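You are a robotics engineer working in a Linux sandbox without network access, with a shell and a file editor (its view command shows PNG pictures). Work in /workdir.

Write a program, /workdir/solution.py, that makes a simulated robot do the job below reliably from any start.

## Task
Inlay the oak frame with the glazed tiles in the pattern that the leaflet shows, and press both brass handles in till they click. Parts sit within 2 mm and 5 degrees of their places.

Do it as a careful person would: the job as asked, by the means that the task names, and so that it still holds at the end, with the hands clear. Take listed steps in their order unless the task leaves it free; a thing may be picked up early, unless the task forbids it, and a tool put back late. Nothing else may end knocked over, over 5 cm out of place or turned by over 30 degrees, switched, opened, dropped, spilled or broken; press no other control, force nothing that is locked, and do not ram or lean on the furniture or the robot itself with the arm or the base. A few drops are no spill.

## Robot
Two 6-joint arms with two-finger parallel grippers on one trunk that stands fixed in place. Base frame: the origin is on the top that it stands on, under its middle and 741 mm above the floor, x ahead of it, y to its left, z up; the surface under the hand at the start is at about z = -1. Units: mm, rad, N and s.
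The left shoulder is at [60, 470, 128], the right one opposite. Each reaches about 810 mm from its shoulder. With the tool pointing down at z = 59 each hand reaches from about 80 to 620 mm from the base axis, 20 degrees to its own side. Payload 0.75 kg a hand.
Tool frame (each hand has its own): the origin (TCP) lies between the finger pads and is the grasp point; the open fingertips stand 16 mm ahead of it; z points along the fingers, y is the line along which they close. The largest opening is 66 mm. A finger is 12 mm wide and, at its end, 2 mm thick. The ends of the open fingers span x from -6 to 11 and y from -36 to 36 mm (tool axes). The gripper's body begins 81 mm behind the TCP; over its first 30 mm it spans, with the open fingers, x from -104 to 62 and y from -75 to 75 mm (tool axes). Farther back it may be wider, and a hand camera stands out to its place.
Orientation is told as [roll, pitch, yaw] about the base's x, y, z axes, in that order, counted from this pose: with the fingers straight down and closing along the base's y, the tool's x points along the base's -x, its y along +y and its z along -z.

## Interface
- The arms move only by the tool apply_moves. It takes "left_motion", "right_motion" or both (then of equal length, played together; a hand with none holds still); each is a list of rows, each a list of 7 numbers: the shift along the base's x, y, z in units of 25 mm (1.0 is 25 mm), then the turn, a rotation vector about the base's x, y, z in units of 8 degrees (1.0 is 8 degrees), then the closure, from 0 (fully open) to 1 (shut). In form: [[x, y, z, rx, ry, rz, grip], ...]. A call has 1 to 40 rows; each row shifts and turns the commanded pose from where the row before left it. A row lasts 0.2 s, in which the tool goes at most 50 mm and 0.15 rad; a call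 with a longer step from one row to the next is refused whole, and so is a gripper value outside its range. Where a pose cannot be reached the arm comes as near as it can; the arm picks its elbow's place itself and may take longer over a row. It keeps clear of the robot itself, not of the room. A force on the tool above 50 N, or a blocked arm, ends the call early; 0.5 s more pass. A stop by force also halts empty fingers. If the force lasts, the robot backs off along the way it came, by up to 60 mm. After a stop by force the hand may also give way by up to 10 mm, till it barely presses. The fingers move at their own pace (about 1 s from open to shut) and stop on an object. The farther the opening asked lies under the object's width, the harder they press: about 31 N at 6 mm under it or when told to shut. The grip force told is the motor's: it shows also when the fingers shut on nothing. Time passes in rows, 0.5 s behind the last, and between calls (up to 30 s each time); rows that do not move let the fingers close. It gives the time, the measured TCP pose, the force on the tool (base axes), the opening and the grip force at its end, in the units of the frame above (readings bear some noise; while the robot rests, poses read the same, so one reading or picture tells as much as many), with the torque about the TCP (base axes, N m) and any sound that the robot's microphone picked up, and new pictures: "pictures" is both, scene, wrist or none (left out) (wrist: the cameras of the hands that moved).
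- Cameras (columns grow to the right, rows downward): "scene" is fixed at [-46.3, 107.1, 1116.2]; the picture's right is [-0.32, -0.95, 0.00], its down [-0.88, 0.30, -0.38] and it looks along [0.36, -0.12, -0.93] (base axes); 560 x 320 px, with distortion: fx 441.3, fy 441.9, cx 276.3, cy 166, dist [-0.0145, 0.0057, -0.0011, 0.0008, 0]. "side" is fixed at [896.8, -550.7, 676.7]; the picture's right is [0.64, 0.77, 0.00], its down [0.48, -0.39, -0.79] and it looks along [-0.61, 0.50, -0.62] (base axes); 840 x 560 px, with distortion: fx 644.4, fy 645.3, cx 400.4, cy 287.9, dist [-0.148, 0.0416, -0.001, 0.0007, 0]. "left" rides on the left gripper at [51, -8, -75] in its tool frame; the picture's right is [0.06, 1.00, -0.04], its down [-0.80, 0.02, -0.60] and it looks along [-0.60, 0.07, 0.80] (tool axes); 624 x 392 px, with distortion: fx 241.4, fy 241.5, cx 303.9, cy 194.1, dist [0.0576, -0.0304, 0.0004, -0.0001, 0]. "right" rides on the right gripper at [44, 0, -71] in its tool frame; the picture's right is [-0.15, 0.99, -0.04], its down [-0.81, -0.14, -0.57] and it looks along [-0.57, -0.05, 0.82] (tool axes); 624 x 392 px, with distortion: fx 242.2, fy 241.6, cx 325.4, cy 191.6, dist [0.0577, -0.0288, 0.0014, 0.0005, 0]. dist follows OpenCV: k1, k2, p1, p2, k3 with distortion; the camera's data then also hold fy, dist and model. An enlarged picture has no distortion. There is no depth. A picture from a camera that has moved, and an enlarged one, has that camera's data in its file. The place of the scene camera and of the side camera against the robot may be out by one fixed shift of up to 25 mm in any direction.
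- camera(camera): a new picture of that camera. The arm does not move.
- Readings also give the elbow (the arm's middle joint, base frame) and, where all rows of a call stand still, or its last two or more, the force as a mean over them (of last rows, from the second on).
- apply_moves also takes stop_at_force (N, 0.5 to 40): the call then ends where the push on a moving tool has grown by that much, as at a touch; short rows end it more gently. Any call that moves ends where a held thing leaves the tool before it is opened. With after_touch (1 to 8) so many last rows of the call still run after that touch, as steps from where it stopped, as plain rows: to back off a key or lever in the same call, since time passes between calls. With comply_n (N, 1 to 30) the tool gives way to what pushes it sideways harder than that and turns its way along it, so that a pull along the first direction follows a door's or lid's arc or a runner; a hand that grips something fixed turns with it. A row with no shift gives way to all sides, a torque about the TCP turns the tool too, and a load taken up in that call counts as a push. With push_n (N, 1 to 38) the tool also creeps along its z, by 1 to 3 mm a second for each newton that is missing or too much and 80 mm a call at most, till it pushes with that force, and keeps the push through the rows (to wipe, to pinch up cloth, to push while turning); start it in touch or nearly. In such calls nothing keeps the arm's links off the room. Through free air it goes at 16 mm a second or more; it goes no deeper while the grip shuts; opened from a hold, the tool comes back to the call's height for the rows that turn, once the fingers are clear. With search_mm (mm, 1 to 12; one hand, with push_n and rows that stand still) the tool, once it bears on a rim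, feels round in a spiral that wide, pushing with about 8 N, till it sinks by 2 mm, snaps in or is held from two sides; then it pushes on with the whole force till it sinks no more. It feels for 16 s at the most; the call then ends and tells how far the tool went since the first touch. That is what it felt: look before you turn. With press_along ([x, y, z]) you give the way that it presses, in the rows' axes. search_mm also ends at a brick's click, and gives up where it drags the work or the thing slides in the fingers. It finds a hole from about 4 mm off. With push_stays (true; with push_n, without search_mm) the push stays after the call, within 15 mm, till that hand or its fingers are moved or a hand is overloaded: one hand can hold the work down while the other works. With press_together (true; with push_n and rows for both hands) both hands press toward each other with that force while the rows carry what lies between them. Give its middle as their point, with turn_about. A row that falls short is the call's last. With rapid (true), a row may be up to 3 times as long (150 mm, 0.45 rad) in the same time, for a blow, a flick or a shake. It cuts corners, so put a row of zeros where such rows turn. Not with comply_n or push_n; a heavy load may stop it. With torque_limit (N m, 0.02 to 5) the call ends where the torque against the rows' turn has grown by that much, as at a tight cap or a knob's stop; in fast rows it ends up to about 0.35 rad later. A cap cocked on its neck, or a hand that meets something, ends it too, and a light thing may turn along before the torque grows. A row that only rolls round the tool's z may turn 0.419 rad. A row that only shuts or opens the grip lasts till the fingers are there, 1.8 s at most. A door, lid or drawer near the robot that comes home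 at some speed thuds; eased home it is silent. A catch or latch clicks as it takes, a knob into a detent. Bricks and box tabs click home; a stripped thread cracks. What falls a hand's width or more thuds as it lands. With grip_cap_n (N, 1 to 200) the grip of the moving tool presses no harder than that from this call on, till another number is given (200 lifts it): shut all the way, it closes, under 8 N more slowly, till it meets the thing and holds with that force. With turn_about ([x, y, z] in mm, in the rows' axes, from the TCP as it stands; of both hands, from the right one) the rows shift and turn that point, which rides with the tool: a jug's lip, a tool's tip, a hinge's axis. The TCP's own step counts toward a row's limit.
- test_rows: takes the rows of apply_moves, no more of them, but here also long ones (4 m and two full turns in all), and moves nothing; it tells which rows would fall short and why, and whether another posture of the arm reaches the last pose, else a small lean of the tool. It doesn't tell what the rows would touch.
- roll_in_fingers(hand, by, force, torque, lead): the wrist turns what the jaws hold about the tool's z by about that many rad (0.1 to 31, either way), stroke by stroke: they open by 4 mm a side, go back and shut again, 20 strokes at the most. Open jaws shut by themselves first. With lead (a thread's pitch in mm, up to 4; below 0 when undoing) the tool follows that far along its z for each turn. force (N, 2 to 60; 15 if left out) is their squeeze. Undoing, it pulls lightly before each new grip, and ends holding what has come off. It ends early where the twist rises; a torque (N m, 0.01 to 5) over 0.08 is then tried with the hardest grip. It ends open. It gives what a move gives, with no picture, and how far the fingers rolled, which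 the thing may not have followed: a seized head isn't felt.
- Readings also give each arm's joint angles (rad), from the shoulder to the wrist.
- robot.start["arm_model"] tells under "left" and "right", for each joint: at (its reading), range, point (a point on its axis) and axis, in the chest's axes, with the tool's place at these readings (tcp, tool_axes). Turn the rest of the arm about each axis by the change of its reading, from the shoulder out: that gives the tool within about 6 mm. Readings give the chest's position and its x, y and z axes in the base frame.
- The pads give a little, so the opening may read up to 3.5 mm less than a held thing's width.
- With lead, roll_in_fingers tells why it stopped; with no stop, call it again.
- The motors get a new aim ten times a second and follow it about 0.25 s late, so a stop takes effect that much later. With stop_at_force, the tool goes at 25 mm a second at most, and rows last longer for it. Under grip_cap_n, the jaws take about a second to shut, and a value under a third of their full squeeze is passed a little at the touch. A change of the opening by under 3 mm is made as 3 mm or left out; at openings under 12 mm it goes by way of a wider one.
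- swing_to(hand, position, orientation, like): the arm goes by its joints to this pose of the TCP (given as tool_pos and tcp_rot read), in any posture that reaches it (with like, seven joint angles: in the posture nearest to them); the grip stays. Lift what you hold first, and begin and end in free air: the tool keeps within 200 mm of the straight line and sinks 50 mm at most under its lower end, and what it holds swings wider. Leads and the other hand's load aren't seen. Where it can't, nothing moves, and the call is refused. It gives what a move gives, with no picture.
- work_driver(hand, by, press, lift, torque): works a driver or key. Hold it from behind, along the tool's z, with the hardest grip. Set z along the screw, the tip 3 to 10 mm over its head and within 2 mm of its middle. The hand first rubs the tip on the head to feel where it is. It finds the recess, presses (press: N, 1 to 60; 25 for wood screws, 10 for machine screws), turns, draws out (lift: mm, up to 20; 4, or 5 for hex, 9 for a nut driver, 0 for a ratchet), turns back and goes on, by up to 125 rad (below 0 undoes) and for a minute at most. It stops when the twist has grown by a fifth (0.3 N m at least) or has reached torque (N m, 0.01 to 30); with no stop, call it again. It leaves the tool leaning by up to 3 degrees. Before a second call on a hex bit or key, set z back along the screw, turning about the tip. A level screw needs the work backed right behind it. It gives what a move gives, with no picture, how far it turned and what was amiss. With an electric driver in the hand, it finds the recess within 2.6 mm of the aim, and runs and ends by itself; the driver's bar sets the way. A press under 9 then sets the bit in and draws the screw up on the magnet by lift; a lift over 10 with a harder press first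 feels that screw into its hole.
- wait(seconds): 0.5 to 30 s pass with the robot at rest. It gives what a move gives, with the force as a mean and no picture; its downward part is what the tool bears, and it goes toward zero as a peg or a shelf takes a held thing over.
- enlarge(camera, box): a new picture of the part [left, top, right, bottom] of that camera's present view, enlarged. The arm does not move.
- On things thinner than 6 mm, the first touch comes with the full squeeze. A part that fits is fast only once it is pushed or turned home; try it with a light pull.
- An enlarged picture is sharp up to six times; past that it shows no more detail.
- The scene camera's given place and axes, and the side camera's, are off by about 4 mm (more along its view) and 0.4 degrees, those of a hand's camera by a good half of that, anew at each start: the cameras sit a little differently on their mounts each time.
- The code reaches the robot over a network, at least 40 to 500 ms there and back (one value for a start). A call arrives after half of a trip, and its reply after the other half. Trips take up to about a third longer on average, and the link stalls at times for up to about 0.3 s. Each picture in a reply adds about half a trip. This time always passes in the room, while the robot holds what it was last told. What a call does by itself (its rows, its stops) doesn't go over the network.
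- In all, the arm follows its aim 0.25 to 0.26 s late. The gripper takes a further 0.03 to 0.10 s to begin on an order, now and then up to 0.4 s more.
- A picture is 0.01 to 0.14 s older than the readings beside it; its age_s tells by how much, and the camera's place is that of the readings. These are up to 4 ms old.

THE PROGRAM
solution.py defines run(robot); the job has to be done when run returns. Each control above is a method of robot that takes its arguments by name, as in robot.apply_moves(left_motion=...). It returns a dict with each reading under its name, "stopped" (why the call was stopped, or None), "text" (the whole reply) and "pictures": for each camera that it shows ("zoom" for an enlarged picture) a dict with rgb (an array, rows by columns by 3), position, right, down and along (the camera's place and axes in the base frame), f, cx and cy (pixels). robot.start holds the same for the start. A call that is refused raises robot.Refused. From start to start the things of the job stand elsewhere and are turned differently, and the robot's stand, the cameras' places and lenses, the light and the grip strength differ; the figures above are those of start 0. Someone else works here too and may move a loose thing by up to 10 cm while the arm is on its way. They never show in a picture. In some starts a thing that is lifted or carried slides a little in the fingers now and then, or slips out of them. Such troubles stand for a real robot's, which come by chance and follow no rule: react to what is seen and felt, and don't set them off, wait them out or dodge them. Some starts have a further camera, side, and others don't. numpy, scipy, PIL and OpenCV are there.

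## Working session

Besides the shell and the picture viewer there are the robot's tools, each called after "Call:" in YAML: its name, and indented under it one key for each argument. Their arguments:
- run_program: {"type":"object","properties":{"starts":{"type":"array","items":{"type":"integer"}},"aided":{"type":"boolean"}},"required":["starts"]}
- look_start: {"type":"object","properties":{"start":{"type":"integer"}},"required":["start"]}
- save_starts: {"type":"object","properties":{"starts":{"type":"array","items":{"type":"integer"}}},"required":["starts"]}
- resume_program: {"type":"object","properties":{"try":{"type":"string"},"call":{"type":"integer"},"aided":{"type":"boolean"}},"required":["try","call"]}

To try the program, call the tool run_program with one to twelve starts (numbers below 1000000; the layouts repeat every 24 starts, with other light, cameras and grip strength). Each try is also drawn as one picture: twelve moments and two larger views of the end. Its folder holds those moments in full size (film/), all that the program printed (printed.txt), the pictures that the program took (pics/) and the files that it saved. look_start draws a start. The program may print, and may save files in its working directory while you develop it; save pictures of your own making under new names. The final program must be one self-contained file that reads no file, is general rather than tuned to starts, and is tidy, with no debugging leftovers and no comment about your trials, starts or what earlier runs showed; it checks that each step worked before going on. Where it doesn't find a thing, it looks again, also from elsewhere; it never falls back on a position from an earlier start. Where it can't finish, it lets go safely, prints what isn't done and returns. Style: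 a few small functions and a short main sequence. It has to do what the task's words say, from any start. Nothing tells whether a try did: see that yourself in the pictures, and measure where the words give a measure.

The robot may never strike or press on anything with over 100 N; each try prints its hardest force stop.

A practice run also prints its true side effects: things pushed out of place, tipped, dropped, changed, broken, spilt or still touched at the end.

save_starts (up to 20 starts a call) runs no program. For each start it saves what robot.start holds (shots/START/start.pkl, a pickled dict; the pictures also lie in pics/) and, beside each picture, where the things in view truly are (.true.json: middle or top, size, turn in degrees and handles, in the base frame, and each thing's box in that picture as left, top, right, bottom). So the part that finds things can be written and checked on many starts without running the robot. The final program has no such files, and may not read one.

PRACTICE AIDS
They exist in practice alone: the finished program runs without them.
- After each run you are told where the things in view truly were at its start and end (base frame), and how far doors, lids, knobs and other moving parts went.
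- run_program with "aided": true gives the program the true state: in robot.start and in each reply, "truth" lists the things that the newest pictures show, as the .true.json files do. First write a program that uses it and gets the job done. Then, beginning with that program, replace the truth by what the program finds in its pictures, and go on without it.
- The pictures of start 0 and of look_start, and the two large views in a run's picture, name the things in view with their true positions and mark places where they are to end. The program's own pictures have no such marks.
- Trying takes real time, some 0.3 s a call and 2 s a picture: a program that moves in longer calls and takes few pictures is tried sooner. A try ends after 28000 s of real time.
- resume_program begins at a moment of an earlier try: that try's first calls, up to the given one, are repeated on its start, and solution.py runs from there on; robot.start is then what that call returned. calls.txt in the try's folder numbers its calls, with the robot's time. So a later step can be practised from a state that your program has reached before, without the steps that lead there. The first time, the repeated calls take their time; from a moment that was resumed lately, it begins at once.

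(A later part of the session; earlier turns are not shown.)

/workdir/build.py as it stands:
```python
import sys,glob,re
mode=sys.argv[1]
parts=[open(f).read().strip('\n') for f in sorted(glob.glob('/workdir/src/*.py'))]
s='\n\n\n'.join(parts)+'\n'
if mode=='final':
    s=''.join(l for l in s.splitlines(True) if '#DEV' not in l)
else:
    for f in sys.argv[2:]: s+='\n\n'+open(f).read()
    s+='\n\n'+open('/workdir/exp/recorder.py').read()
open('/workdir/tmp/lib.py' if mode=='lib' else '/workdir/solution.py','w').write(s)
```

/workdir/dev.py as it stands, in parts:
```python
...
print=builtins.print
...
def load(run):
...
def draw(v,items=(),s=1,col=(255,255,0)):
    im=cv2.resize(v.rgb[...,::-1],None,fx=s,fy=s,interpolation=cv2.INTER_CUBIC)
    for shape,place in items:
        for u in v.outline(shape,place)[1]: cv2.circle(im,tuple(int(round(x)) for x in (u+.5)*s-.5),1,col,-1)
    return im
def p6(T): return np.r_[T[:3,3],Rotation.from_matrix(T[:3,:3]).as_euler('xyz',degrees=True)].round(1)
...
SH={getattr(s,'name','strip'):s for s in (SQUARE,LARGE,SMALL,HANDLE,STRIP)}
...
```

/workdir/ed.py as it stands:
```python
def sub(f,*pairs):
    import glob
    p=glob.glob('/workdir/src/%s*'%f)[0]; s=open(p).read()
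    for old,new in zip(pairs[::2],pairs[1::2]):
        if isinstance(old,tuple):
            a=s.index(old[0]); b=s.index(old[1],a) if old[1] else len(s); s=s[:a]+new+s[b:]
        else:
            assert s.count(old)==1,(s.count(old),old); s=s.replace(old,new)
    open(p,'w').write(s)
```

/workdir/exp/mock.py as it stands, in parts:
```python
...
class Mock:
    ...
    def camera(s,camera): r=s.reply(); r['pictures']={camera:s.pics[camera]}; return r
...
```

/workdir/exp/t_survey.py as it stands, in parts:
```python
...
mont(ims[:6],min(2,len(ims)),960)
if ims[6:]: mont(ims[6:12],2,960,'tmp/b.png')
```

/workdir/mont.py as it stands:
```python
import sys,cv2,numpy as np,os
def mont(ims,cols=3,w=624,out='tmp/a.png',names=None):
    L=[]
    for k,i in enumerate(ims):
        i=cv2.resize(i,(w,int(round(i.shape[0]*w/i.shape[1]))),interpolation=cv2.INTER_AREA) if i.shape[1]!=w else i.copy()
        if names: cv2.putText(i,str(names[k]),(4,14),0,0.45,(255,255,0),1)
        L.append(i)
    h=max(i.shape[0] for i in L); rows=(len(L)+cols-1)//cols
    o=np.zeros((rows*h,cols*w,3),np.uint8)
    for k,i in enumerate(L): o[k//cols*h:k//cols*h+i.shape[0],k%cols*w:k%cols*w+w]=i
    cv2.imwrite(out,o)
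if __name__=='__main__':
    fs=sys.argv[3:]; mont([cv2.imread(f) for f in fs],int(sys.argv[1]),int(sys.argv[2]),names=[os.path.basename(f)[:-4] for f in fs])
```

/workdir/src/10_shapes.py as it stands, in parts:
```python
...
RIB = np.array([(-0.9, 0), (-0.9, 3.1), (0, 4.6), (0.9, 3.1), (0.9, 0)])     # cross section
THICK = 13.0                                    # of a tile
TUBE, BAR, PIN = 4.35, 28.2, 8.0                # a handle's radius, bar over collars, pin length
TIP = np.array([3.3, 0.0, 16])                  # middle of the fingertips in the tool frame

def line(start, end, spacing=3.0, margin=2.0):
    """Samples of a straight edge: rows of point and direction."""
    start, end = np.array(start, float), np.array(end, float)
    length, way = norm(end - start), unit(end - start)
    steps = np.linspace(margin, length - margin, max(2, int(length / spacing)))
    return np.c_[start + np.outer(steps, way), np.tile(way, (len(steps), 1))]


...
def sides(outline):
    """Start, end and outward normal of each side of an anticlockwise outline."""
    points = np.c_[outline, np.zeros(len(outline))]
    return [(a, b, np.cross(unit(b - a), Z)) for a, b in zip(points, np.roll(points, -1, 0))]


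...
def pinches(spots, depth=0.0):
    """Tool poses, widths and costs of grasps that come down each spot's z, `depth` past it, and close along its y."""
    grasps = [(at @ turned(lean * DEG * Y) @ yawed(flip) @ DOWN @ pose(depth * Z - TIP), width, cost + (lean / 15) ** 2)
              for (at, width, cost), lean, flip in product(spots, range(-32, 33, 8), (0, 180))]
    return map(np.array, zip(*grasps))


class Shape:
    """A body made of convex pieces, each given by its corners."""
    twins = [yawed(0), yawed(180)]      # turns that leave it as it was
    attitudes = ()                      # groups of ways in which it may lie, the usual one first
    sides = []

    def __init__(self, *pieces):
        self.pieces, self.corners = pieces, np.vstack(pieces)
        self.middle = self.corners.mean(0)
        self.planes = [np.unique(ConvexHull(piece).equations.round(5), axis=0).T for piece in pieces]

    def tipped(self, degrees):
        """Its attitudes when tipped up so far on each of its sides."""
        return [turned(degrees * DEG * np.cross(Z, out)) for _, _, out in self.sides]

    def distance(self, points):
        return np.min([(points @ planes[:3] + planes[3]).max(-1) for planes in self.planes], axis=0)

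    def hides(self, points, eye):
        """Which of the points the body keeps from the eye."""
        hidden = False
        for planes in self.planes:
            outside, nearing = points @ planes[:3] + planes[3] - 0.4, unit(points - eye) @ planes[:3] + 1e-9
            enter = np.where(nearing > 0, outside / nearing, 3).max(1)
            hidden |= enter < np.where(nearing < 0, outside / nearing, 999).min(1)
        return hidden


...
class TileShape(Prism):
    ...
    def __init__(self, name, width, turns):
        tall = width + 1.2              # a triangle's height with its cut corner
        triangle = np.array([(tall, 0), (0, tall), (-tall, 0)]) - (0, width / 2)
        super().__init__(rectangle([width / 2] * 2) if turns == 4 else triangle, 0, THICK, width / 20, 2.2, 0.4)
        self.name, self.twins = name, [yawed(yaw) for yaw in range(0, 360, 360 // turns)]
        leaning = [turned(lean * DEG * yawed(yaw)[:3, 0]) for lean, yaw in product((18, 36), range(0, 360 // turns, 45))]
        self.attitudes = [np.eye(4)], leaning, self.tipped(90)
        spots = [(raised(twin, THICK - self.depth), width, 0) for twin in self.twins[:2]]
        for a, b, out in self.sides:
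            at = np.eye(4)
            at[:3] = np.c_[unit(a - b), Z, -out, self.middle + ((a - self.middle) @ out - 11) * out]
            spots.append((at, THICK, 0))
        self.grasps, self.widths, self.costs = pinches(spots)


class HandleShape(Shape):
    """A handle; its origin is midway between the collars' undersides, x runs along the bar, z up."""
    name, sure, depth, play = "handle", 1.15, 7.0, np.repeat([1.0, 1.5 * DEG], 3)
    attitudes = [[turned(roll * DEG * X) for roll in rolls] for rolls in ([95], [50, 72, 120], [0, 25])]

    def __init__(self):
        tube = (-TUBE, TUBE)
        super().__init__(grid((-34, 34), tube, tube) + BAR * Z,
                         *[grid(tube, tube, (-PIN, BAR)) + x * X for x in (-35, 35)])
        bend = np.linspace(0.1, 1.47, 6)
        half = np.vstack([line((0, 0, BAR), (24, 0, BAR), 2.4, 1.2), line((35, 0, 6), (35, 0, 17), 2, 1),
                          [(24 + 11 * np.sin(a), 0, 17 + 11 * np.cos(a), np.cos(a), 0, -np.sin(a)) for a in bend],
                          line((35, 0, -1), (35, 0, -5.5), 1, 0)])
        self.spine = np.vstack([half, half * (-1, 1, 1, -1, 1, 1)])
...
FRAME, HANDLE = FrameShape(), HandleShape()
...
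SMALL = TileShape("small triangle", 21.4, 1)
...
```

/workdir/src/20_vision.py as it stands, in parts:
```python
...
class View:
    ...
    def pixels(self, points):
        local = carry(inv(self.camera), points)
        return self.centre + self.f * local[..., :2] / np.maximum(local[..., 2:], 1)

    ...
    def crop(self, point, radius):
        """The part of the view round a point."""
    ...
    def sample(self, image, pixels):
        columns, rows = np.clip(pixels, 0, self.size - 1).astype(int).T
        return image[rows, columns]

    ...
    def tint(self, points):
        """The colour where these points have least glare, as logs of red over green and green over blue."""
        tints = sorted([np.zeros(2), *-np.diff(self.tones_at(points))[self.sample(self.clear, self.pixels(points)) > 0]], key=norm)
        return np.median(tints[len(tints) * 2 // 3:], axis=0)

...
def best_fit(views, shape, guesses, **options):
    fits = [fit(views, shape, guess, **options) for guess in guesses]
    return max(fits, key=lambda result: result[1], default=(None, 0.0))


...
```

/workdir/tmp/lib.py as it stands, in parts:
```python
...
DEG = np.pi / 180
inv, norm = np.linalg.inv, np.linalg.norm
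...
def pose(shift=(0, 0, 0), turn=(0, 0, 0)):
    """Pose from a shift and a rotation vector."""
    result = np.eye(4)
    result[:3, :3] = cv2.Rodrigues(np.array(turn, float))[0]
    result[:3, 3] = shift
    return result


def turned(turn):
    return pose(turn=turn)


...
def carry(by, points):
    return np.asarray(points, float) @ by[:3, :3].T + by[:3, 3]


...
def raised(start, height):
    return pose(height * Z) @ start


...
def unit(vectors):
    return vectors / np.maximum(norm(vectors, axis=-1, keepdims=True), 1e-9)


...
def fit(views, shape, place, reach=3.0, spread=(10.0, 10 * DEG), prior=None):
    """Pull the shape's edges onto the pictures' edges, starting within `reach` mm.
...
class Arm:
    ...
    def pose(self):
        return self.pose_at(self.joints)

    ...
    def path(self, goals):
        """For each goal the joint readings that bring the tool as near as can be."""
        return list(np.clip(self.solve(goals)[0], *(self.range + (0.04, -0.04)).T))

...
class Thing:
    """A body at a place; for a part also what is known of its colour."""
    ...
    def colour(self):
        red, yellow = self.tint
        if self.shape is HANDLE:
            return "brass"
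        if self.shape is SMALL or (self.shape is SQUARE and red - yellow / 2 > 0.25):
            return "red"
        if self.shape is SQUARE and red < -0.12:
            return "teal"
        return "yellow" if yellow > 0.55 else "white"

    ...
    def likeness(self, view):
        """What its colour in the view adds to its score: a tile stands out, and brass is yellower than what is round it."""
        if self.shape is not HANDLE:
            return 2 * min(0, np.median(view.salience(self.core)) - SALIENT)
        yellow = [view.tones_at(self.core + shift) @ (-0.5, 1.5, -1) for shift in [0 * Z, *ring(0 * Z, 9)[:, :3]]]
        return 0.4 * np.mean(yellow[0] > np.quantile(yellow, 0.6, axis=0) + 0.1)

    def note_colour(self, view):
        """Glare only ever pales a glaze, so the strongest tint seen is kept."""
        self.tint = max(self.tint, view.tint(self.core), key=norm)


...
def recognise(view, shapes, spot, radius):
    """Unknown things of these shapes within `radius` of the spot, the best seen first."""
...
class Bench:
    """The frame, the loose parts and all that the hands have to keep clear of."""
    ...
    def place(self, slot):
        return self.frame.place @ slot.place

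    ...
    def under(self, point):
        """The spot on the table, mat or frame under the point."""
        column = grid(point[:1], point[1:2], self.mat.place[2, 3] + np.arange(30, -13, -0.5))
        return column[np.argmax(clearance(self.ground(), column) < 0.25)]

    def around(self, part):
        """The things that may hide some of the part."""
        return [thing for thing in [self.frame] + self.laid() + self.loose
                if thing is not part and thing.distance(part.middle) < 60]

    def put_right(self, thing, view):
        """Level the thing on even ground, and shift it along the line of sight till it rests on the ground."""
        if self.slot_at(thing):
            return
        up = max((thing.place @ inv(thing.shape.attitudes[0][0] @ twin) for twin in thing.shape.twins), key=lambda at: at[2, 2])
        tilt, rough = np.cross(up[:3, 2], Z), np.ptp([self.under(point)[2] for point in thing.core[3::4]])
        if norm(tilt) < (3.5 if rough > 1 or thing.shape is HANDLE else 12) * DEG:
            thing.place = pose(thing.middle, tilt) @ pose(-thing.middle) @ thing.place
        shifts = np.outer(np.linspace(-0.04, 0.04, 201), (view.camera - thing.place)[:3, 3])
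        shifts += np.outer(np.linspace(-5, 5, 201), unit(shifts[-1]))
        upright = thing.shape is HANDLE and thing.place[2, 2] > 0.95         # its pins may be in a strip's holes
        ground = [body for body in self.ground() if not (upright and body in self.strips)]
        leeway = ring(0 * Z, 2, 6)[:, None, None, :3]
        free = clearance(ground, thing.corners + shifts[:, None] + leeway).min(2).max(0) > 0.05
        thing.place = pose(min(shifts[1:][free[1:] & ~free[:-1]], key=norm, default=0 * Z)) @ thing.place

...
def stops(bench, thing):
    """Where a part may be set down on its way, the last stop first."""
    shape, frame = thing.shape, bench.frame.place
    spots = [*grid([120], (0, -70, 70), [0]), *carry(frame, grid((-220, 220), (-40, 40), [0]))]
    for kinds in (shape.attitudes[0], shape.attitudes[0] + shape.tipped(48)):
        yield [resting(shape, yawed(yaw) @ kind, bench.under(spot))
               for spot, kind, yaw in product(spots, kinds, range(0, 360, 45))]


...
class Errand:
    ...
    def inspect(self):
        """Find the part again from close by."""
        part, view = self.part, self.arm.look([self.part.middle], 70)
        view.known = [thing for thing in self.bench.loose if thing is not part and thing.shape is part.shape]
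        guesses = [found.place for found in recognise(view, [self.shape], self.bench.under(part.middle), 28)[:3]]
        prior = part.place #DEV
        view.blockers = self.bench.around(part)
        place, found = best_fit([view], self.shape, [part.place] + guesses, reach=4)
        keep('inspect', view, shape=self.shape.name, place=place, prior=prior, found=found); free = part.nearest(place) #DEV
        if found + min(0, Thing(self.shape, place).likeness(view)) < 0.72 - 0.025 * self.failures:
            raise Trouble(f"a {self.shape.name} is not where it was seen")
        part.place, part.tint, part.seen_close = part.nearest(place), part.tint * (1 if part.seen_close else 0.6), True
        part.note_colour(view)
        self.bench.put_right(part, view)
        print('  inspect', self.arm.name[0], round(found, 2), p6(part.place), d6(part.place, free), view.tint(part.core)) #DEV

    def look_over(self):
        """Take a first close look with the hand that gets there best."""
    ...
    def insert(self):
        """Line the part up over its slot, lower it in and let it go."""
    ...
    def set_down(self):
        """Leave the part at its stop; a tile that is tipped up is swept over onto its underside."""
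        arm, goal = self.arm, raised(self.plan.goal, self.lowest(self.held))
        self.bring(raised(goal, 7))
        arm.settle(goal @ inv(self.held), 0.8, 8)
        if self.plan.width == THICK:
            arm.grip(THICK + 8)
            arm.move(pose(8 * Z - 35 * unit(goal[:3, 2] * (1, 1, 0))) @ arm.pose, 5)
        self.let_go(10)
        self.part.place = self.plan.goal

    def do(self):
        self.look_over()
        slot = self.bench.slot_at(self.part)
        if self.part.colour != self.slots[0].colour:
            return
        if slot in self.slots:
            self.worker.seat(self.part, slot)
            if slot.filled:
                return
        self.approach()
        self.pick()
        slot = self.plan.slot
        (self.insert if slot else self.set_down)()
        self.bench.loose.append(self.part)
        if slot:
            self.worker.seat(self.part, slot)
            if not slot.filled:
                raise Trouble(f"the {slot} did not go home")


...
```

View /workdir/tmp/a.png

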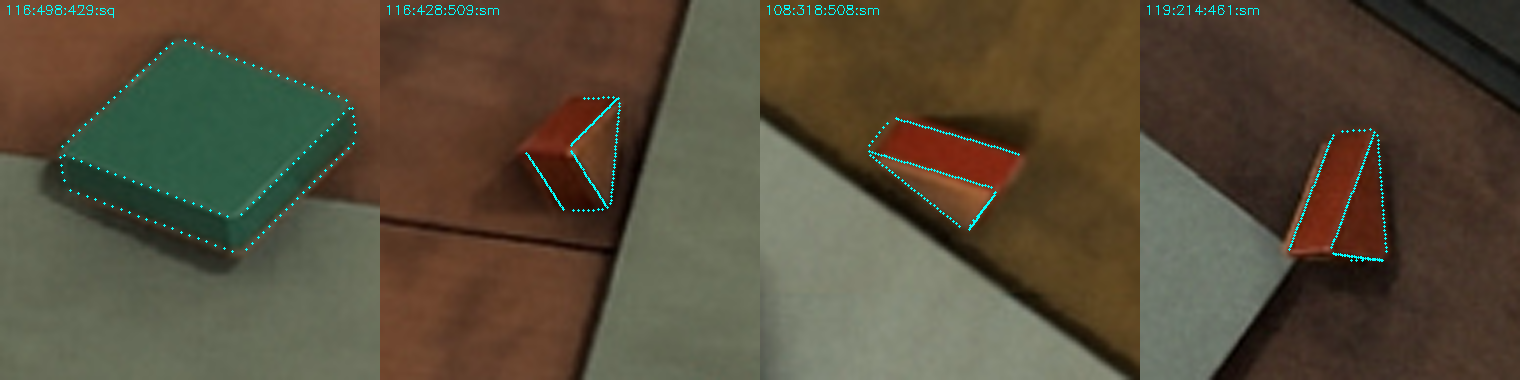

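```bash
cd /workdir && cat > exp/t_mirror.py <<'EOF'
import sys; sys.path.insert(0,"/workdir")
from dev import *
ims=[];names=[]
for run in ['021_start108','021_start119','021_start116']:
    st,rec,K,view=load(run)
    for k in K:
        if k['tag']=='inspect' and k['shape']!='handle' and abs(k['place'][2,2])<.3 and k['found']>.7:
            v=view(k); sh=SH[k['shape']]; t=Thing(sh,k['place'])
            if t.likeness(v)<-.1: continue
            m,f=fit([v],sh,t.place@pose(14.8*Z,np.pi*Y),3)
            eye=carry(inv(t.place),v.camera[:3,3]); face=carry(t.place,sh.core*(1,1,0)+THICK*(eye[2]>6)*Z)
            side=carry(t.place,np.vstack([line(a+8*Z,b+8*Z)[:,:3] for a,b,o in sh.sides if unit(eye-a)@o>.2]))
            print(run,k['call'],round(k['found'],2),round(f,2),unit(eye)[2].round(2),v.tint(face).round(2),v.tint(side).round(2))
            c=v.crop(t.middle,35); ims.append(draw(c,[(sh,t.place)],250/c.size[0])); names.append(str(k['call']))
mont(ims,6,250,names=names)
EOF
python3 exp/t_mirror.py
```

```text
021_start108 1067 0.97 0.97 0.09 [0.61 0.47] [1.03 0.42]
021_start108 1157 0.97 0.97 -0.15 [0.27 0.51] [1.04 0.44]
021_start108 1160 0.97 0.97 0.09 [0.52 0.48] [1.03 0.46]
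```

View /workdir/tmp/a.png

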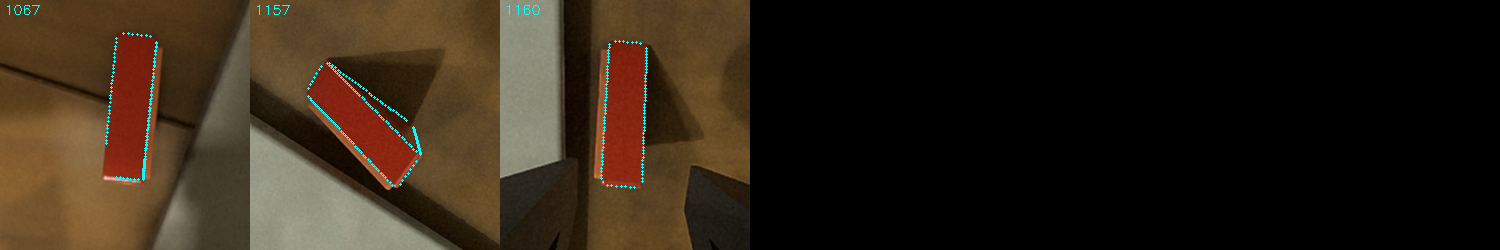

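```bash
cd /workdir && cat > exp/t_mirror2.py <<'EOF'
import sys; sys.path.insert(0,"/workdir")
from dev import *
def ch(v,p):
    c=np.median(v.sample(v.rgb,v.pixels(p)),axis=0)+2.; return c/c.sum()
R={}
for run in [r for r in sorted(os.listdir('runs')) if r[:3] in('020','021')]:
    try: st,rec,K,view=load(run)
    except Exception as e: continue
    for k in K:
        if k['tag']=='inspect' and k['shape']!='handle' and k['place'][2,2]>.5 and k['found']>.88:
            v=view(k); sh=SH[k['shape']]; t=Thing(sh,k['place']); t.note_colour(v)
            eye=carry(inv(t.place),v.camera[:3,3])
            for a,b,o in sh.sides:
                if .2<unit(eye-a)@o<.6:
                    p=carry(t.place,line(a+8*Z,b+8*Z,3,6)[:,:3]); R.setdefault(t.colour,[]).append([norm(ch(v,p)-ch(v,t.core)),*v.tint(p),*v.tint(t.core)])
for c,r in R.items(): print(c,len(r)); print(np.quantile(r,[.02,.1,.5,.9,.98],axis=0).T.round(2))
for run,x,y in [('021_start116',428,509),('021_start108',318,508),('021_start119',214,461)]:
    st,rec,K,view=load(run); S=[k for k in K if k['tag']=='scan']; b=Bench(K[0]['frame'],view(S[0]))
    for k in S[:1]+[k for k in K if k['tag']=='hscan'][:6]:
        v=view(k); spot=b.under(np.array([x,y,0.]))
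        if not v.sample(v.clear,v.pixels(spot[None]))[0]: continue
        T=recognise(v.crop(spot,110),[SMALL],spot,40)
        if T:
            t=T[0]; eye=carry(inv(t.place),v.camera[:3,3]); face=carry(t.place,SMALL.core*(1,1,0)+THICK*(eye[2]>6)*Z)
            a,b_,o=max(SMALL.sides,key=lambda s:s[2]@eye); side=carry(t.place,line(a+8*Z,b_+8*Z,3,6)[:,:3])
            print(run,k['tag'],round(t.score,2),p6(t.place),unit(eye)[2].round(2),v.tint(face).round(2),v.tint(side).round(2),norm(ch(v,face)-ch(v,side)).round(2))
EOF
python3 exp/t_mirror2.py
```

```text
teal 10
[[ 0.03  0.03  0.07  0.13  0.13]
 [-0.29 -0.28 -0.25 -0.1  -0.04]
 [ 0.03  0.08  0.13  0.17  0.26]
 [-0.69 -0.57 -0.46 -0.42 -0.37]
 [ 0.03  0.1   0.13  0.17  0.18]]
white 16
[[ 0.    0.01  0.04  0.11  0.14]
 [-0.07 -0.02  0.1   0.19  0.2 ]
 [ 0.03  0.09  0.19  0.29  0.39]
 [-0.1  -0.06  0.05  0.1   0.12]
 [ 0.05  0.06  0.13  0.23  0.26]]
red 47
[[0.03 0.04 0.2  0.31 0.4 ]
 [0.09 0.12 0.29 0.59 0.71]
 [0.04 0.1  0.17 0.49 0.6 ]
 [0.46 0.5  0.8  0.96 1.  ]
 [0.04 0.17 0.36 0.62 0.68]]
yellow 12
[[0.02 0.03 0.18 0.28 0.28]
 [0.11 0.16 0.24 0.31 0.32]
 [0.21 0.25 0.44 0.74 1.09]
 [0.26 0.29 0.35 0.39 0.4 ]
 [1.01 1.05 1.45 1.98 2.01]]
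021_start116 scan 0.86 [ 429.8  512.5    0.8  -87.4  -46.  -172.9] 0.3 [0.4  0.38] [0.74 0.43] 0.19
021_start108 scan 0.79 [ 318.6  515.4    2.8  -84.2   43.5 -178.5] 0.38 [0.42 0.43] [0.95 0.45] 0.25
021_start108 hscan 0.87 [320.5 516.1  -0.2 -86.6  46.  177.7] 0.45 [0.41 0.42] [0.91 0.48] 0.23
021_start119 scan 0.9 [224.2 460.8  -0.8 -39.1 -31.5   1.9] 0.41 [0.68 0.41] [0.81 0.43] 0.04
```

```bash
cd /workdir && cat > exp/t_mirror3.py <<'EOF'
import sys; sys.path.insert(0,"/workdir")
from dev import *
ims=[];names=[]
for run in [r for r in sorted(os.listdir('runs')) if r[:3] in('020','021')]:
    try: st,rec,K,view=load(run)
    except Exception as e: continue
    H=[k for k in K if k['tag']=='hscan'][:6]; n=0
    for k in H:
        v=view(k); L=[q for q in K if q['tag']=='stock' and q['call']>=k['call']]
        for nm,p,tint,s in L[0]['loose'] if L else []:
            t=Thing(SH[nm],p); t.tint=tint
            if t.colour!='red' or not v.sample(v.clear,v.pixels(t.corners)).all(): continue
            T=recognise(v.crop(t.middle,100),[t.shape],t.middle-6.5*Z,12)
            if not T or T[0].score<.8: continue
            t=T[0]; eye=carry(inv(t.place),v.camera[:3,3]); a,b,o=max(t.shape.sides,key=lambda s:s[2]@eye); f=unit(eye-a)@o
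            if f>.4 and n<4:
                n+=1; pts=carry(t.place,line(a+8*Z,b+8*Z,3,6)[:,:3]); print(run[-3:],f.round(2),v.tint(pts).round(2),v.tint(t.core).round(2),np.median(v.sample(v.rgb,v.pixels(pts)),axis=0))
                c=v.crop(t.middle,38); ims.append(draw(c,[],180/c.size[0])); names.append('%.2f'%f)
mont(ims[:16],8,180,names=names)
EOF
python3 exp/t_mirror3.py
```

```text
t75 0.7 [0.69 0.08] [0.68 0.1 ] [59.5 22.  17.5]
t75 0.43 [0.77 0.26] [0.75 0.15] [91. 43. 37.]
t75 0.4 [0.23 0.04] [0.41 0.06] [67. 50. 47.]
t85 0.52 [0.43 0.07] [0.78 0.19] [79.  45.  40.5]
108 0.41 [0.91 0.48] [0.71 0.42] [126.  41.  16.]
108 0.42 [0.7  0.57] [0.86 0.57] [92.5 35.5 12. ]
108 0.5 [0.55 0.18] [0.86 0.36] [110.  56.  43.]
116 0.46 [0.33 0.18] [0.82 0.27] [68.5 45.  34.5]
116 0.51 [0.4  0.16] [0.95 0.38] [71. 43. 35.]
116 0.71 [0.22 0.14] [0.81 0.23] [49.  36.5 30. ]
116 0.7 [0.49 0.17] [0.85 0.33] [64.  32.  24.5]
```

View /workdir/tmp/a.png

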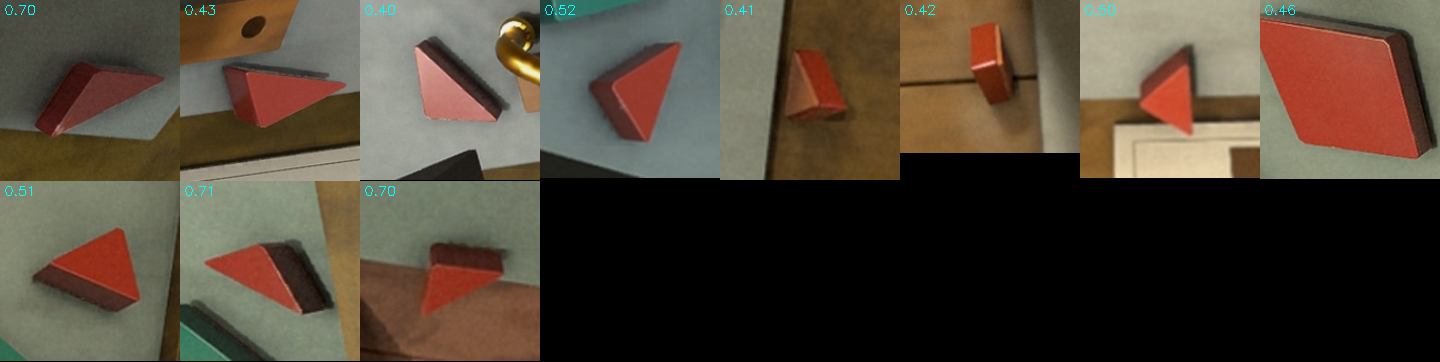

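```bash
cd /workdir && cat > exp/t_mirror4.py <<'EOF'
import sys; sys.path.insert(0,"/workdir")
from dev import *
ims=[];names=[]
def ev(v,t):
    eye=carry(inv(t.place),v.camera[:3,3]); a,b,o=max(t.shape.sides,key=lambda s:s[2]@eye)
    zs=7.4+np.outer((-1,1),(5.8,6.4,7,9,10,11))
    pts=line(a,b,1,5)[:,:3]+zs[...,None,None]*Z
    r,g,bl=v.sample(v.rgb,v.pixels(carry(t.place,pts))).astype(float).T
    w=np.minimum(r-g,1.5*(g-bl)).mean(2).reshape(2,2,3).max(2)
    return w
for run,x,y in [('021_start116',428,509),('021_start108',318,508),('021_start119',214,461)]:
    st,rec,K,view=load(run); S=[k for k in K if k['tag']=='scan']; b=Bench(K[0]['frame'],view(S[0])); C=[]
    for k in S[:1]+[k for k in K if k['tag']=='hscan'][:6]:
        v=view(k); spot=b.under(np.array([x,y,0.]))
        if v.sample(v.clear,v.pixels(spot[None]))[0]: C+=[(k,v,t) for t in recognise(v.crop(spot,110),[SMALL],spot,40)[:1]]
    C+=[(k,view(k),Thing(SMALL,k['place'])) for k in K if k['tag'] in('inspect','again') and k['shape'][0:2]=='sm' and abs(k['place'][2,2])<.75 and k.get('found',1)>.85]
    for k,v,t in C:
        m=Thing(SMALL,fit([v],SMALL,t.place@pose(14.8*Z,np.pi*Y),3)[0])
        e=[(1,-1)@ev(v,q)@(1,-.5) for q in (t,m)]
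        print(run[-3:],k['tag'],k['call'],t.place[2,2].round(2),ev(v,t).round().tolist(),np.round(e))
        c=v.crop(t.middle,30); ims.append(draw(c,[(SMALL,t.place)],180/c.size[0])); names.append('%d %d'%(k['call'],e[0]))
        cv2.circle(ims[-1],tuple(((c.pixels(carry(t.place,SMALL.middle-14*Z))+.5)*180/c.size[0]).astype(int).tolist()),3,(0,255,0),-1)
mont(ims[:24],8,180,names=names)
EOF
python3 exp/t_mirror4.py
```

```text
116 scan 85 0.03 [[22.0, 16.0], [32.0, 28.0]] [-4.  6.]
116 again 1402 -0.18 [[18.0, 19.0], [18.0, 18.0]] [-0.  0.]
108 scan 85 0.07 [[29.0, 17.0], [48.0, 40.0]] [-8.  8.]
108 hscan 110 0.04 [[40.0, 27.0], [45.0, 38.0]] [ 0. -6.]
108 inspect 1067 0.06 [[24.0, 26.0], [56.0, 18.0]] [-36.  35.]
108 again 1069 0.06 [[26.0, 29.0], [44.0, 12.0]] [-27.  27.]
108 again 1074 0.07 [[28.0, 30.0], [47.0, 17.0]] [-26.  25.]
108 inspect 1157 -0.01 [[29.0, 15.0], [64.0, 11.0]] [-37.  36.]
108 inspect 1160 -0.02 [[23.0, 17.0], [60.0, 12.0]] [-40.  40.]
108 again 1162 -0.02 [[14.0, 17.0], [56.0, 14.0]] [-43.  43.]
108 again 1167 -0.03 [[13.0, 12.0], [35.0, 14.0]] [-20.  20.]
119 scan 85 0.66 [[31.0, 8.0], [27.0, 24.0]] [ 12. -11.]
```

View /workdir/tmp/a.png

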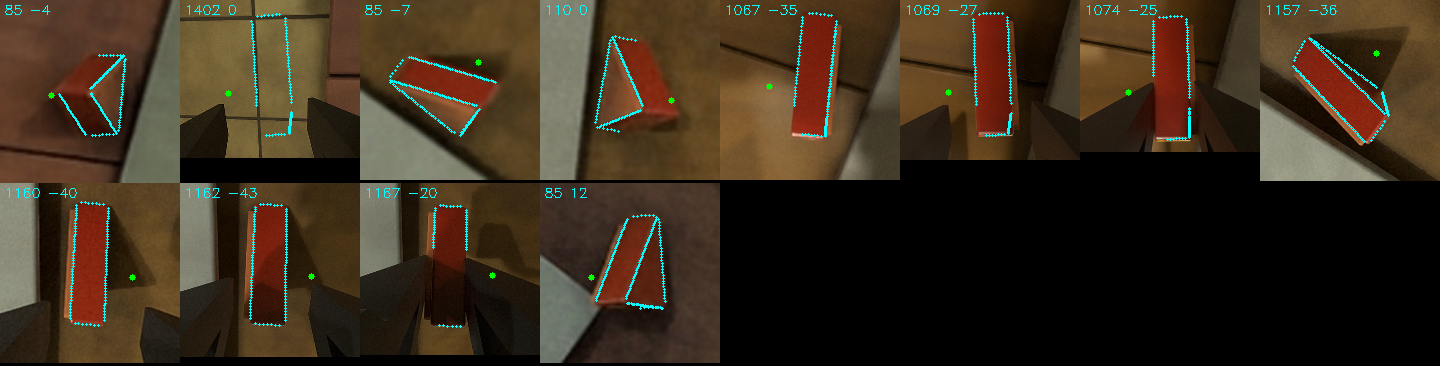

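```bash
cd /workdir && cat ends.py; python3 ends.py 021_start108 021_start119 021_start98 021_start100 021_start106
```

```text
import sys
from dev import *
# last wide views (both hands) + scene end view of each run
ims=[];names=[]
for run in sys.argv[1:]:
    st,rec,K,view=load(run); W=[k for k in K if k['tag']=='wide'][-2:]
    for k in W:
        v=view(k); ims.append(v.rgb[...,::-1]); names.append(run[4:])
mont(ims,4,470,labels=names) if 'labels' in mont.__code__.co_varnames else mont(ims,4,470)
```

View /workdir/tmp/a.png

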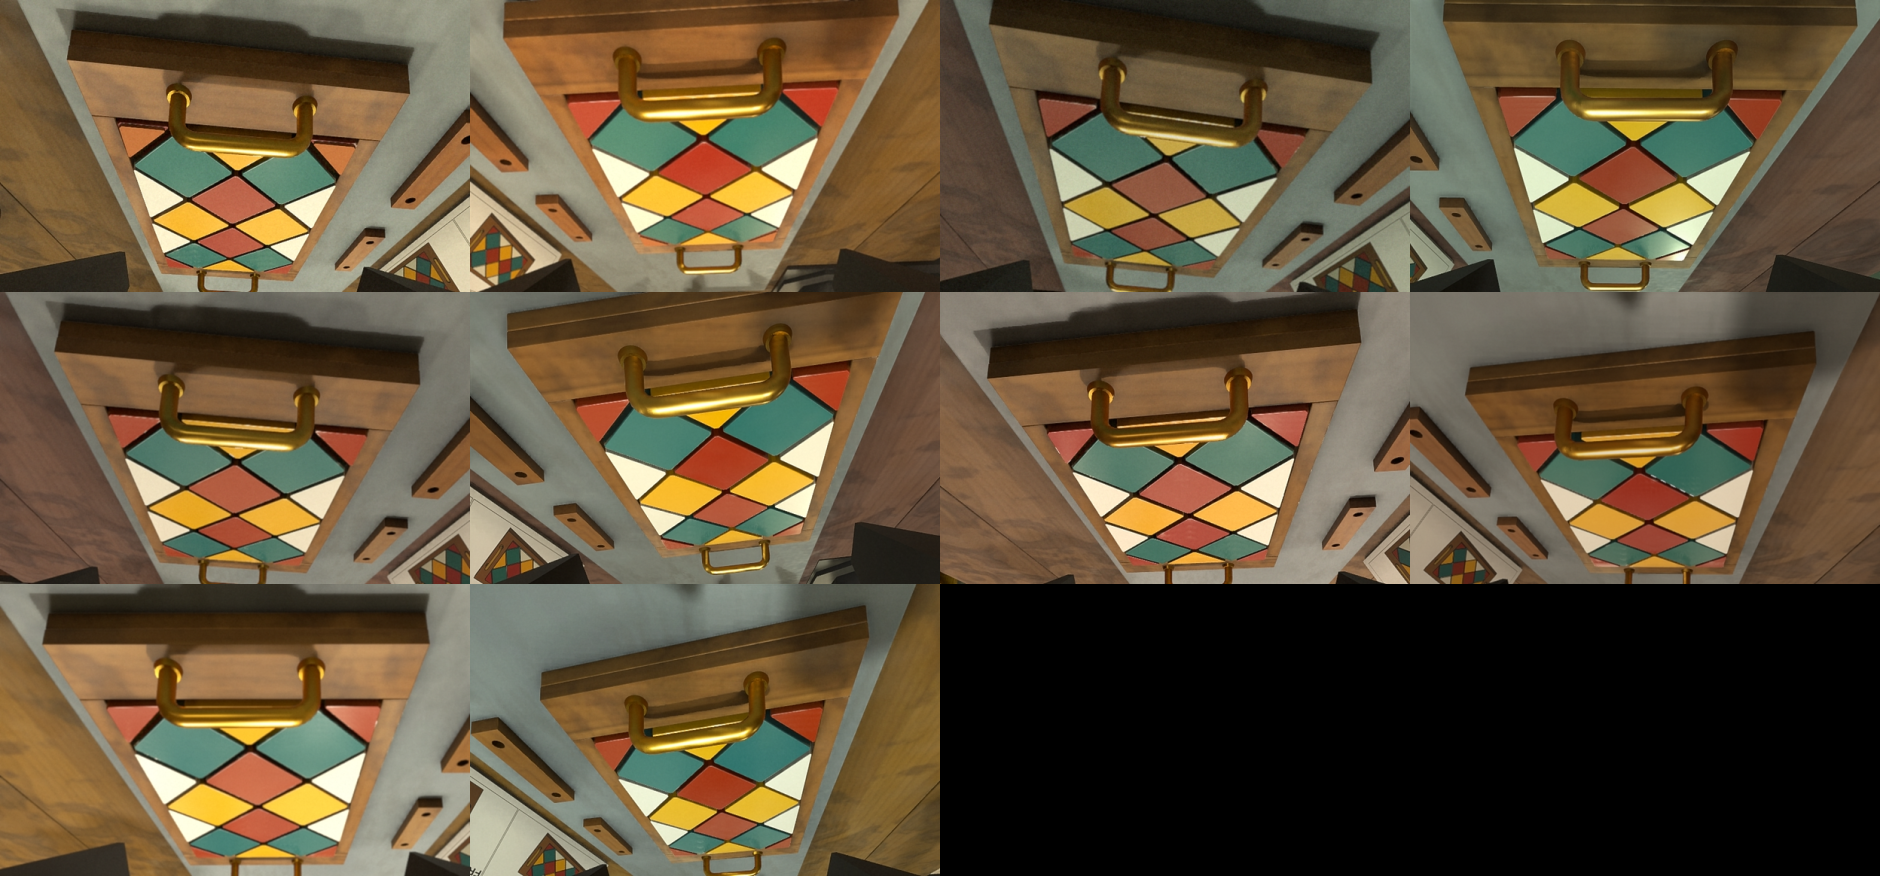

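```bash
cd /workdir; cat > exp/t_tints.py <<'EOF'
import sys; sys.path.insert(0,"/workdir")
from dev import *
im=np.full((700,900,3),255,np.uint8); ims=[];names=[]
P=lambda t:(int(300+t[0]*450),int(640-t[1]*450))
for x in np.arange(-.6,1.4,.2): cv2.line(im,P((x,-1)),P((x,2)),(225,)*3); cv2.line(im,P((-1,x)),P((2,x)),(225,)*3); cv2.putText(im,'%.1f'%x,P((x,-.1)),0,.4,(0,0,0)); cv2.putText(im,'%.1f'%x,P((-.65,x)),0,.4,(0,0,0))
for run in [r for r in sorted(os.listdir('runs')) if r[:3] in('016','017','020','021')]:
    try: st,rec,K,view=load(run)
    except Exception as e: continue
    for k in K:
        if k['tag'] in('inspect',) and k.get('shape','handle')!='handle' and k['place'][2,2]>.7 and k.get('found',1)>.8:
            v=view(k); t=Thing(SH[k['shape']],k['place']); t.note_colour(v)
            if t.likeness(v)<-.15: continue
            clay=run=='021_start108' and t.shape is SMALL and k['call']>1075 and t.tint[0]<.62
            cv2.circle(im,P(t.tint),5 if clay else 3,(255,0,0) if clay else dict(red=(0,0,255),yellow=(0,180,200),teal=(120,140,0),white=(100,100,100))[t.colour],-1)
            if clay or (t.colour=='red' and t.tint[0]-t.tint[1]<.2): c=v.crop(t.middle,36); ims.append(draw(c,[(t.shape,t.place)],230/c.size[0])); names.append(run[-3:]+' %d'%k['call']); print(names[-1],t.tint.round(2),round(k['found'],2))
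mont(ims[:9],3,230,'tmp/b.png',names=names); b=cv2.imread('tmp/b.png'); b=cv2.copyMakeBorder(b[:700],0,max(0,700-len(b)),0,0,0); cv2.imwrite('tmp/a.png',np.hstack([im,b]))
EOF
python3 exp/t_tints.py
```

```text
t73 88 [0.54 0.37] 0.81
t73 729 [0.83 0.67] 0.98
t73 813 [0.81 0.62] 0.98
t73 854 [0.79 0.68] 0.98
106 145 [0.8  0.61] 0.99
106 776 [0.95 0.77] 0.98
108 1085 [0.52 0.57] 0.94
108 1088 [0.5  0.54] 0.95
108 1177 [0.49 0.53] 0.97
108 1180 [0.47 0.52] 0.96
108 1255 [0.46 0.53] 0.98
108 1266 [0.46 0.52] 0.98
108 1289 [0.46 0.52] 0.91
119 937 [0.51 0.35] 0.95
```

View /workdir/tmp/a.png

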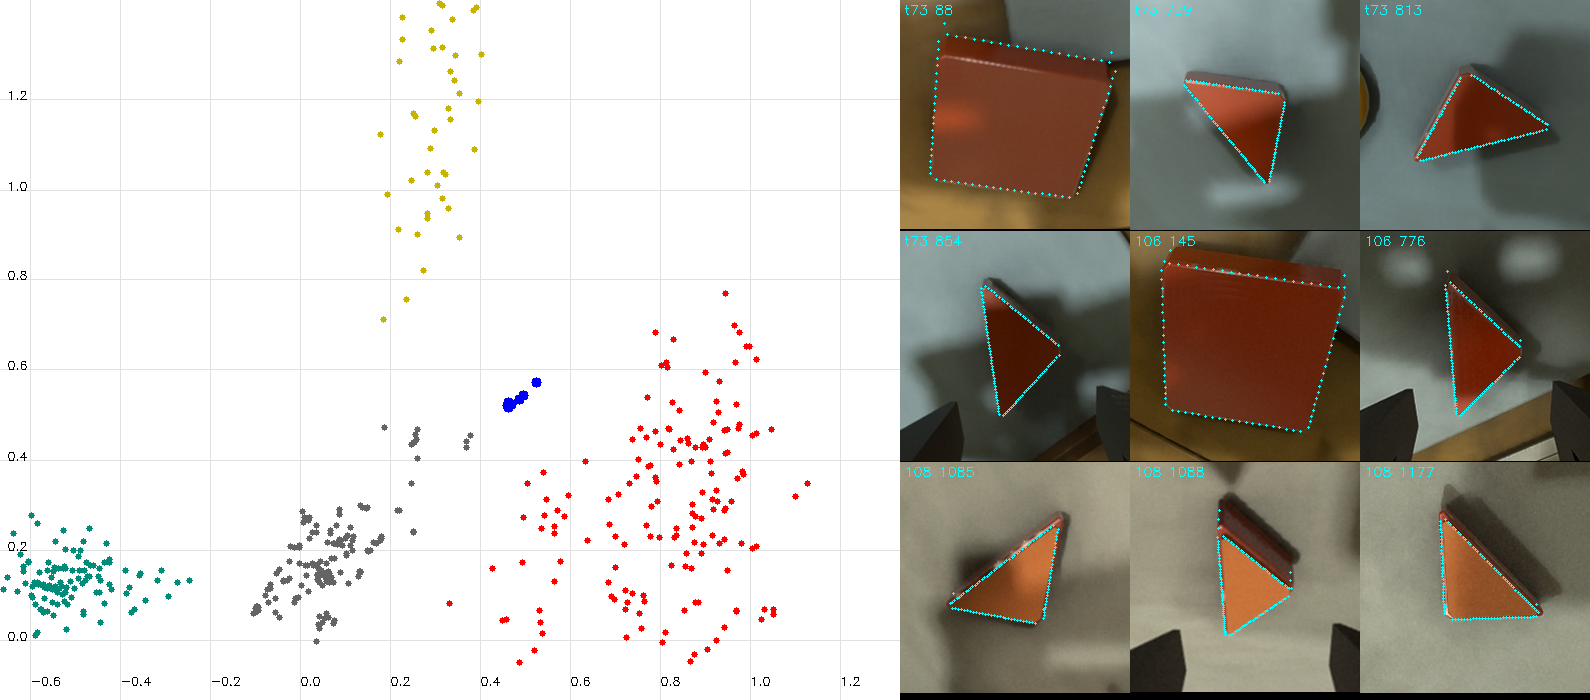

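```bash
cd /workdir && sed -i 's/if clay or (t.colour==.red. and t.tint\[0\]-t.tint\[1\]<.2):/if (t.colour=="white" and t.tint[1]>.38) or (t.colour=="yellow" and t.tint[1]<.8):/' exp/t_tints.py && sed -i 's/^mont(ims\[:9\].*/mont(ims[:12],6,230,names=names)/' exp/t_tints.py && python3 exp/t_tints.py
```

```text
t25 557 [0.25 0.43] 0.81
t25 560 [0.26 0.46] 0.84
t25 602 [0.26 0.47] 0.84
t25 715 [0.25 0.44] 0.92
t25 718 [0.26 0.45] 0.82
t25 761 [0.25 0.44] 0.84
t29 897 [0.37 0.43] 0.96
t29 990 [0.37 0.44] 0.82
t29 993 [0.38 0.45] 0.96
t31 225 [0.26 0.4 ] 0.96
t80 170 [0.19 0.47] 0.99
t80 661 [0.24 0.76] 0.98
106 692 [0.19 0.71] 0.98
```

View /workdir/tmp/a.png

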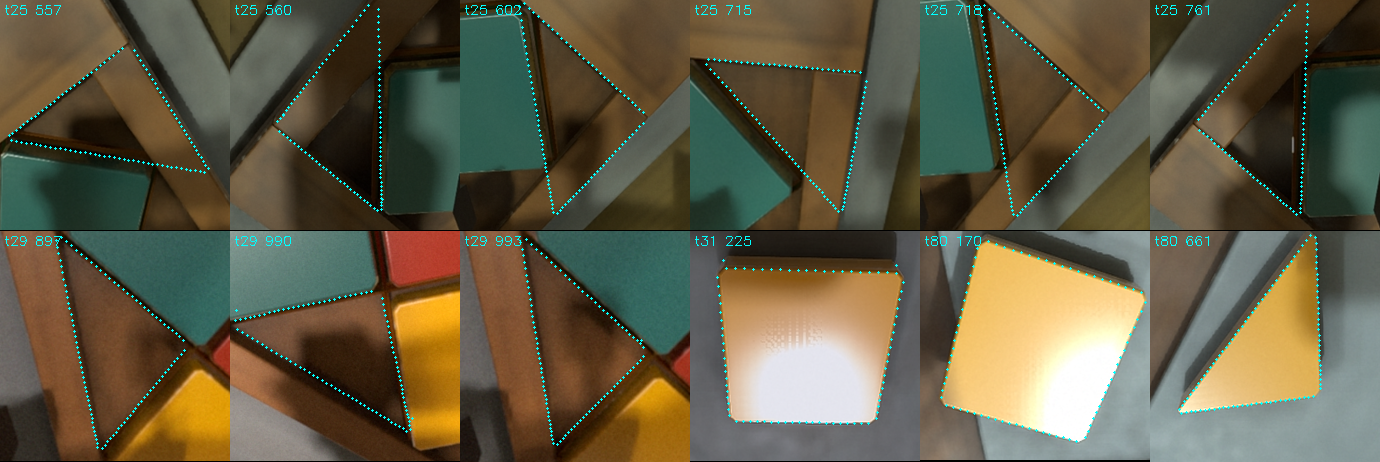

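```bash
cd /workdir && python3 - <<'EOF'
from ed import sub
sub('10','''    sides = []

    def __init__(self, *pieces):''','''
    def __init__(self, *pieces):''',
('    def tipped(self, degrees):','    def distance(self, points):'),'',
'''THICK = 13.0                                    # of a tile
''','''THICK = 13.0                                    # of a tile
OVER = pose(14.8 * Z, np.pi * Y)                # turns a tile over so that its glazed sides stay where they are
''',
'''        spots = [(raised(twin, THICK - self.depth), width, 0) for twin in self.twins[:2]]
''','''        self.stops = [np.eye(4)], [np.eye(4)] + self.tipped(48), [turned(side * 90 * DEG * Y) for side in (-1, 1)]
        spots = [(face @ raised(twin, THICK - self.depth), width, 0) for face in (np.eye(4), OVER) for twin in self.twins[:2]]
''','''        self.grasps, self.widths, self.costs = pinches(spots)
''','''        self.grasps, self.widths, self.costs = pinches(spots)

    def tipped(self, degrees):
        """Its attitudes when tipped up so far on each of its sides."""
        return [turned(degrees * DEG * np.cross(Z, out)) for _, _, out in self.sides]
''','''    attitudes = ()                      # groups of ways in which it may lie, the usual one first
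''','''    attitudes = ()                      # groups of ways in which it may lie, the usual one first
    stops = ()                          # how it may be set down at each stop on its way, the last one first
''',''' for rolls in ([95], [50, 72, 120], [0, 25])]
''',''' for rolls in ([95], [50, 72, 120], [0, 25])]
    stops = attitudes[0], attitudes[0]
''')
sub('60','for kinds in (shape.attitudes[0], shape.attitudes[0] + shape.tipped(48)):','for kinds in shape.stops:')
sub('50','''            return "brass"
''','''            return "brass"
        if 0.33 < red < 0.65 and -0.12 < yellow - red < 0.25:
            return "clay"
''','''    def note_colour(self, view):''','''    def foot_shown(self, view):
        """How much more clay the view shows just below the tile's glazed side than just above it."""
        start, end, _ = max(self.shape.sides, key=lambda side: side[2] @ (inv(self.place) @ view.camera)[:3, 3])
        heights = OVER[2, 3] / 2 + np.outer((-1, 1), (5.8, 6.4, 7, 9, 10, 11))
        points = carry(self.place, line(start, end, 1, 5)[:, :3] + heights.reshape(-1, 1, 1) * Z)
        red, green, blue = np.float32(view.sample(view.rgb, view.pixels(points))).T
        return np.minimum(red - green, 1.5 * (green - blue)).mean(1).reshape(4, 3).max(1) @ (1, -0.5, -1, 0.5)

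    def note_face(self, view, before):
        """A tile's outline is the same either way up; turn it so that its clay is where the view shows that."""
        if abs(self.place[2, 2]) > 0.5:
            wrong = (self.colour == "clay") == (self.place[2, 2] > 0)
        else:
            wrong = self.foot_shown(view) + 8 * self.place[:3, 2] @ before[:3, 2] < 0
        self.place = self.place @ OVER if wrong else self.place

    def note_colour(self, view):''',
'tilt, rough = np.cross(up[:3, 2], Z),','tilt, rough = np.cross(up[:3, 2], np.sign(up[2, 2]) * Z),')
sub('80','''        prior = part.place #DEV
        view.blockers = self.bench.around(part)
        place, found = best_fit([view], self.shape, [part.place] + guesses, reach=4)
''','''        prior, view.blockers = part.place, self.bench.around(part)
        place, found = best_fit([view], self.shape, [prior] + guesses, reach=4)
''','''        part.note_colour(view)
        self.bench.put_right(part, view)
''','''        part.note_colour(view)
        if self.shape is not HANDLE:
            part.note_face(view, prior)
        self.bench.put_right(part, view)
''','''        self.part.place = self.plan.goal

    def do''','''        self.part.place, self.part.seen_close = self.plan.goal, False

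    def do''','if self.part.colour != self.slots[0].colour:','if self.part.colour not in (self.slots[0].colour, "clay"):')
EOF
grep -n "def choose" -A18 src/80*
```

```text
211:def choose(bench, slot, failures):
212-    """The loose part to try next for this kind of slot."""
213-    parts = [part for part in bench.loose if part.shape is slot.shape and part.colour == slot.colour]
214-    parts = parts or [part for part in bench.loose if part.shape is slot.shape and not part.seen_close]
215-    if parts:
216-        parts.sort(key=lambda part: (part.colour != "white", not part.seen_close, bench.frame.distance(part.middle)))
217-        return parts[failures // 3 % len(parts)]
218-    parts = [part for part in bench.doubtful if part.shape is slot.shape and clearance(bench.loose, part.core).min() > -0.5]
219-    if not parts:
220-        raise Trouble(f"no {slot.colour} {slot.shape.name} was found")
221-    part = sorted(parts, key=lambda part: -part.score)[failures % min(3, len(parts))]
222-    bench.doubtful.remove(part)
223-    bench.loose.append(part)
224-    return part
225-
226-
227-def persist(robot, step):
228-    """Do the step, at the third attempt if need be."""
229-    for _ in range(2):
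```

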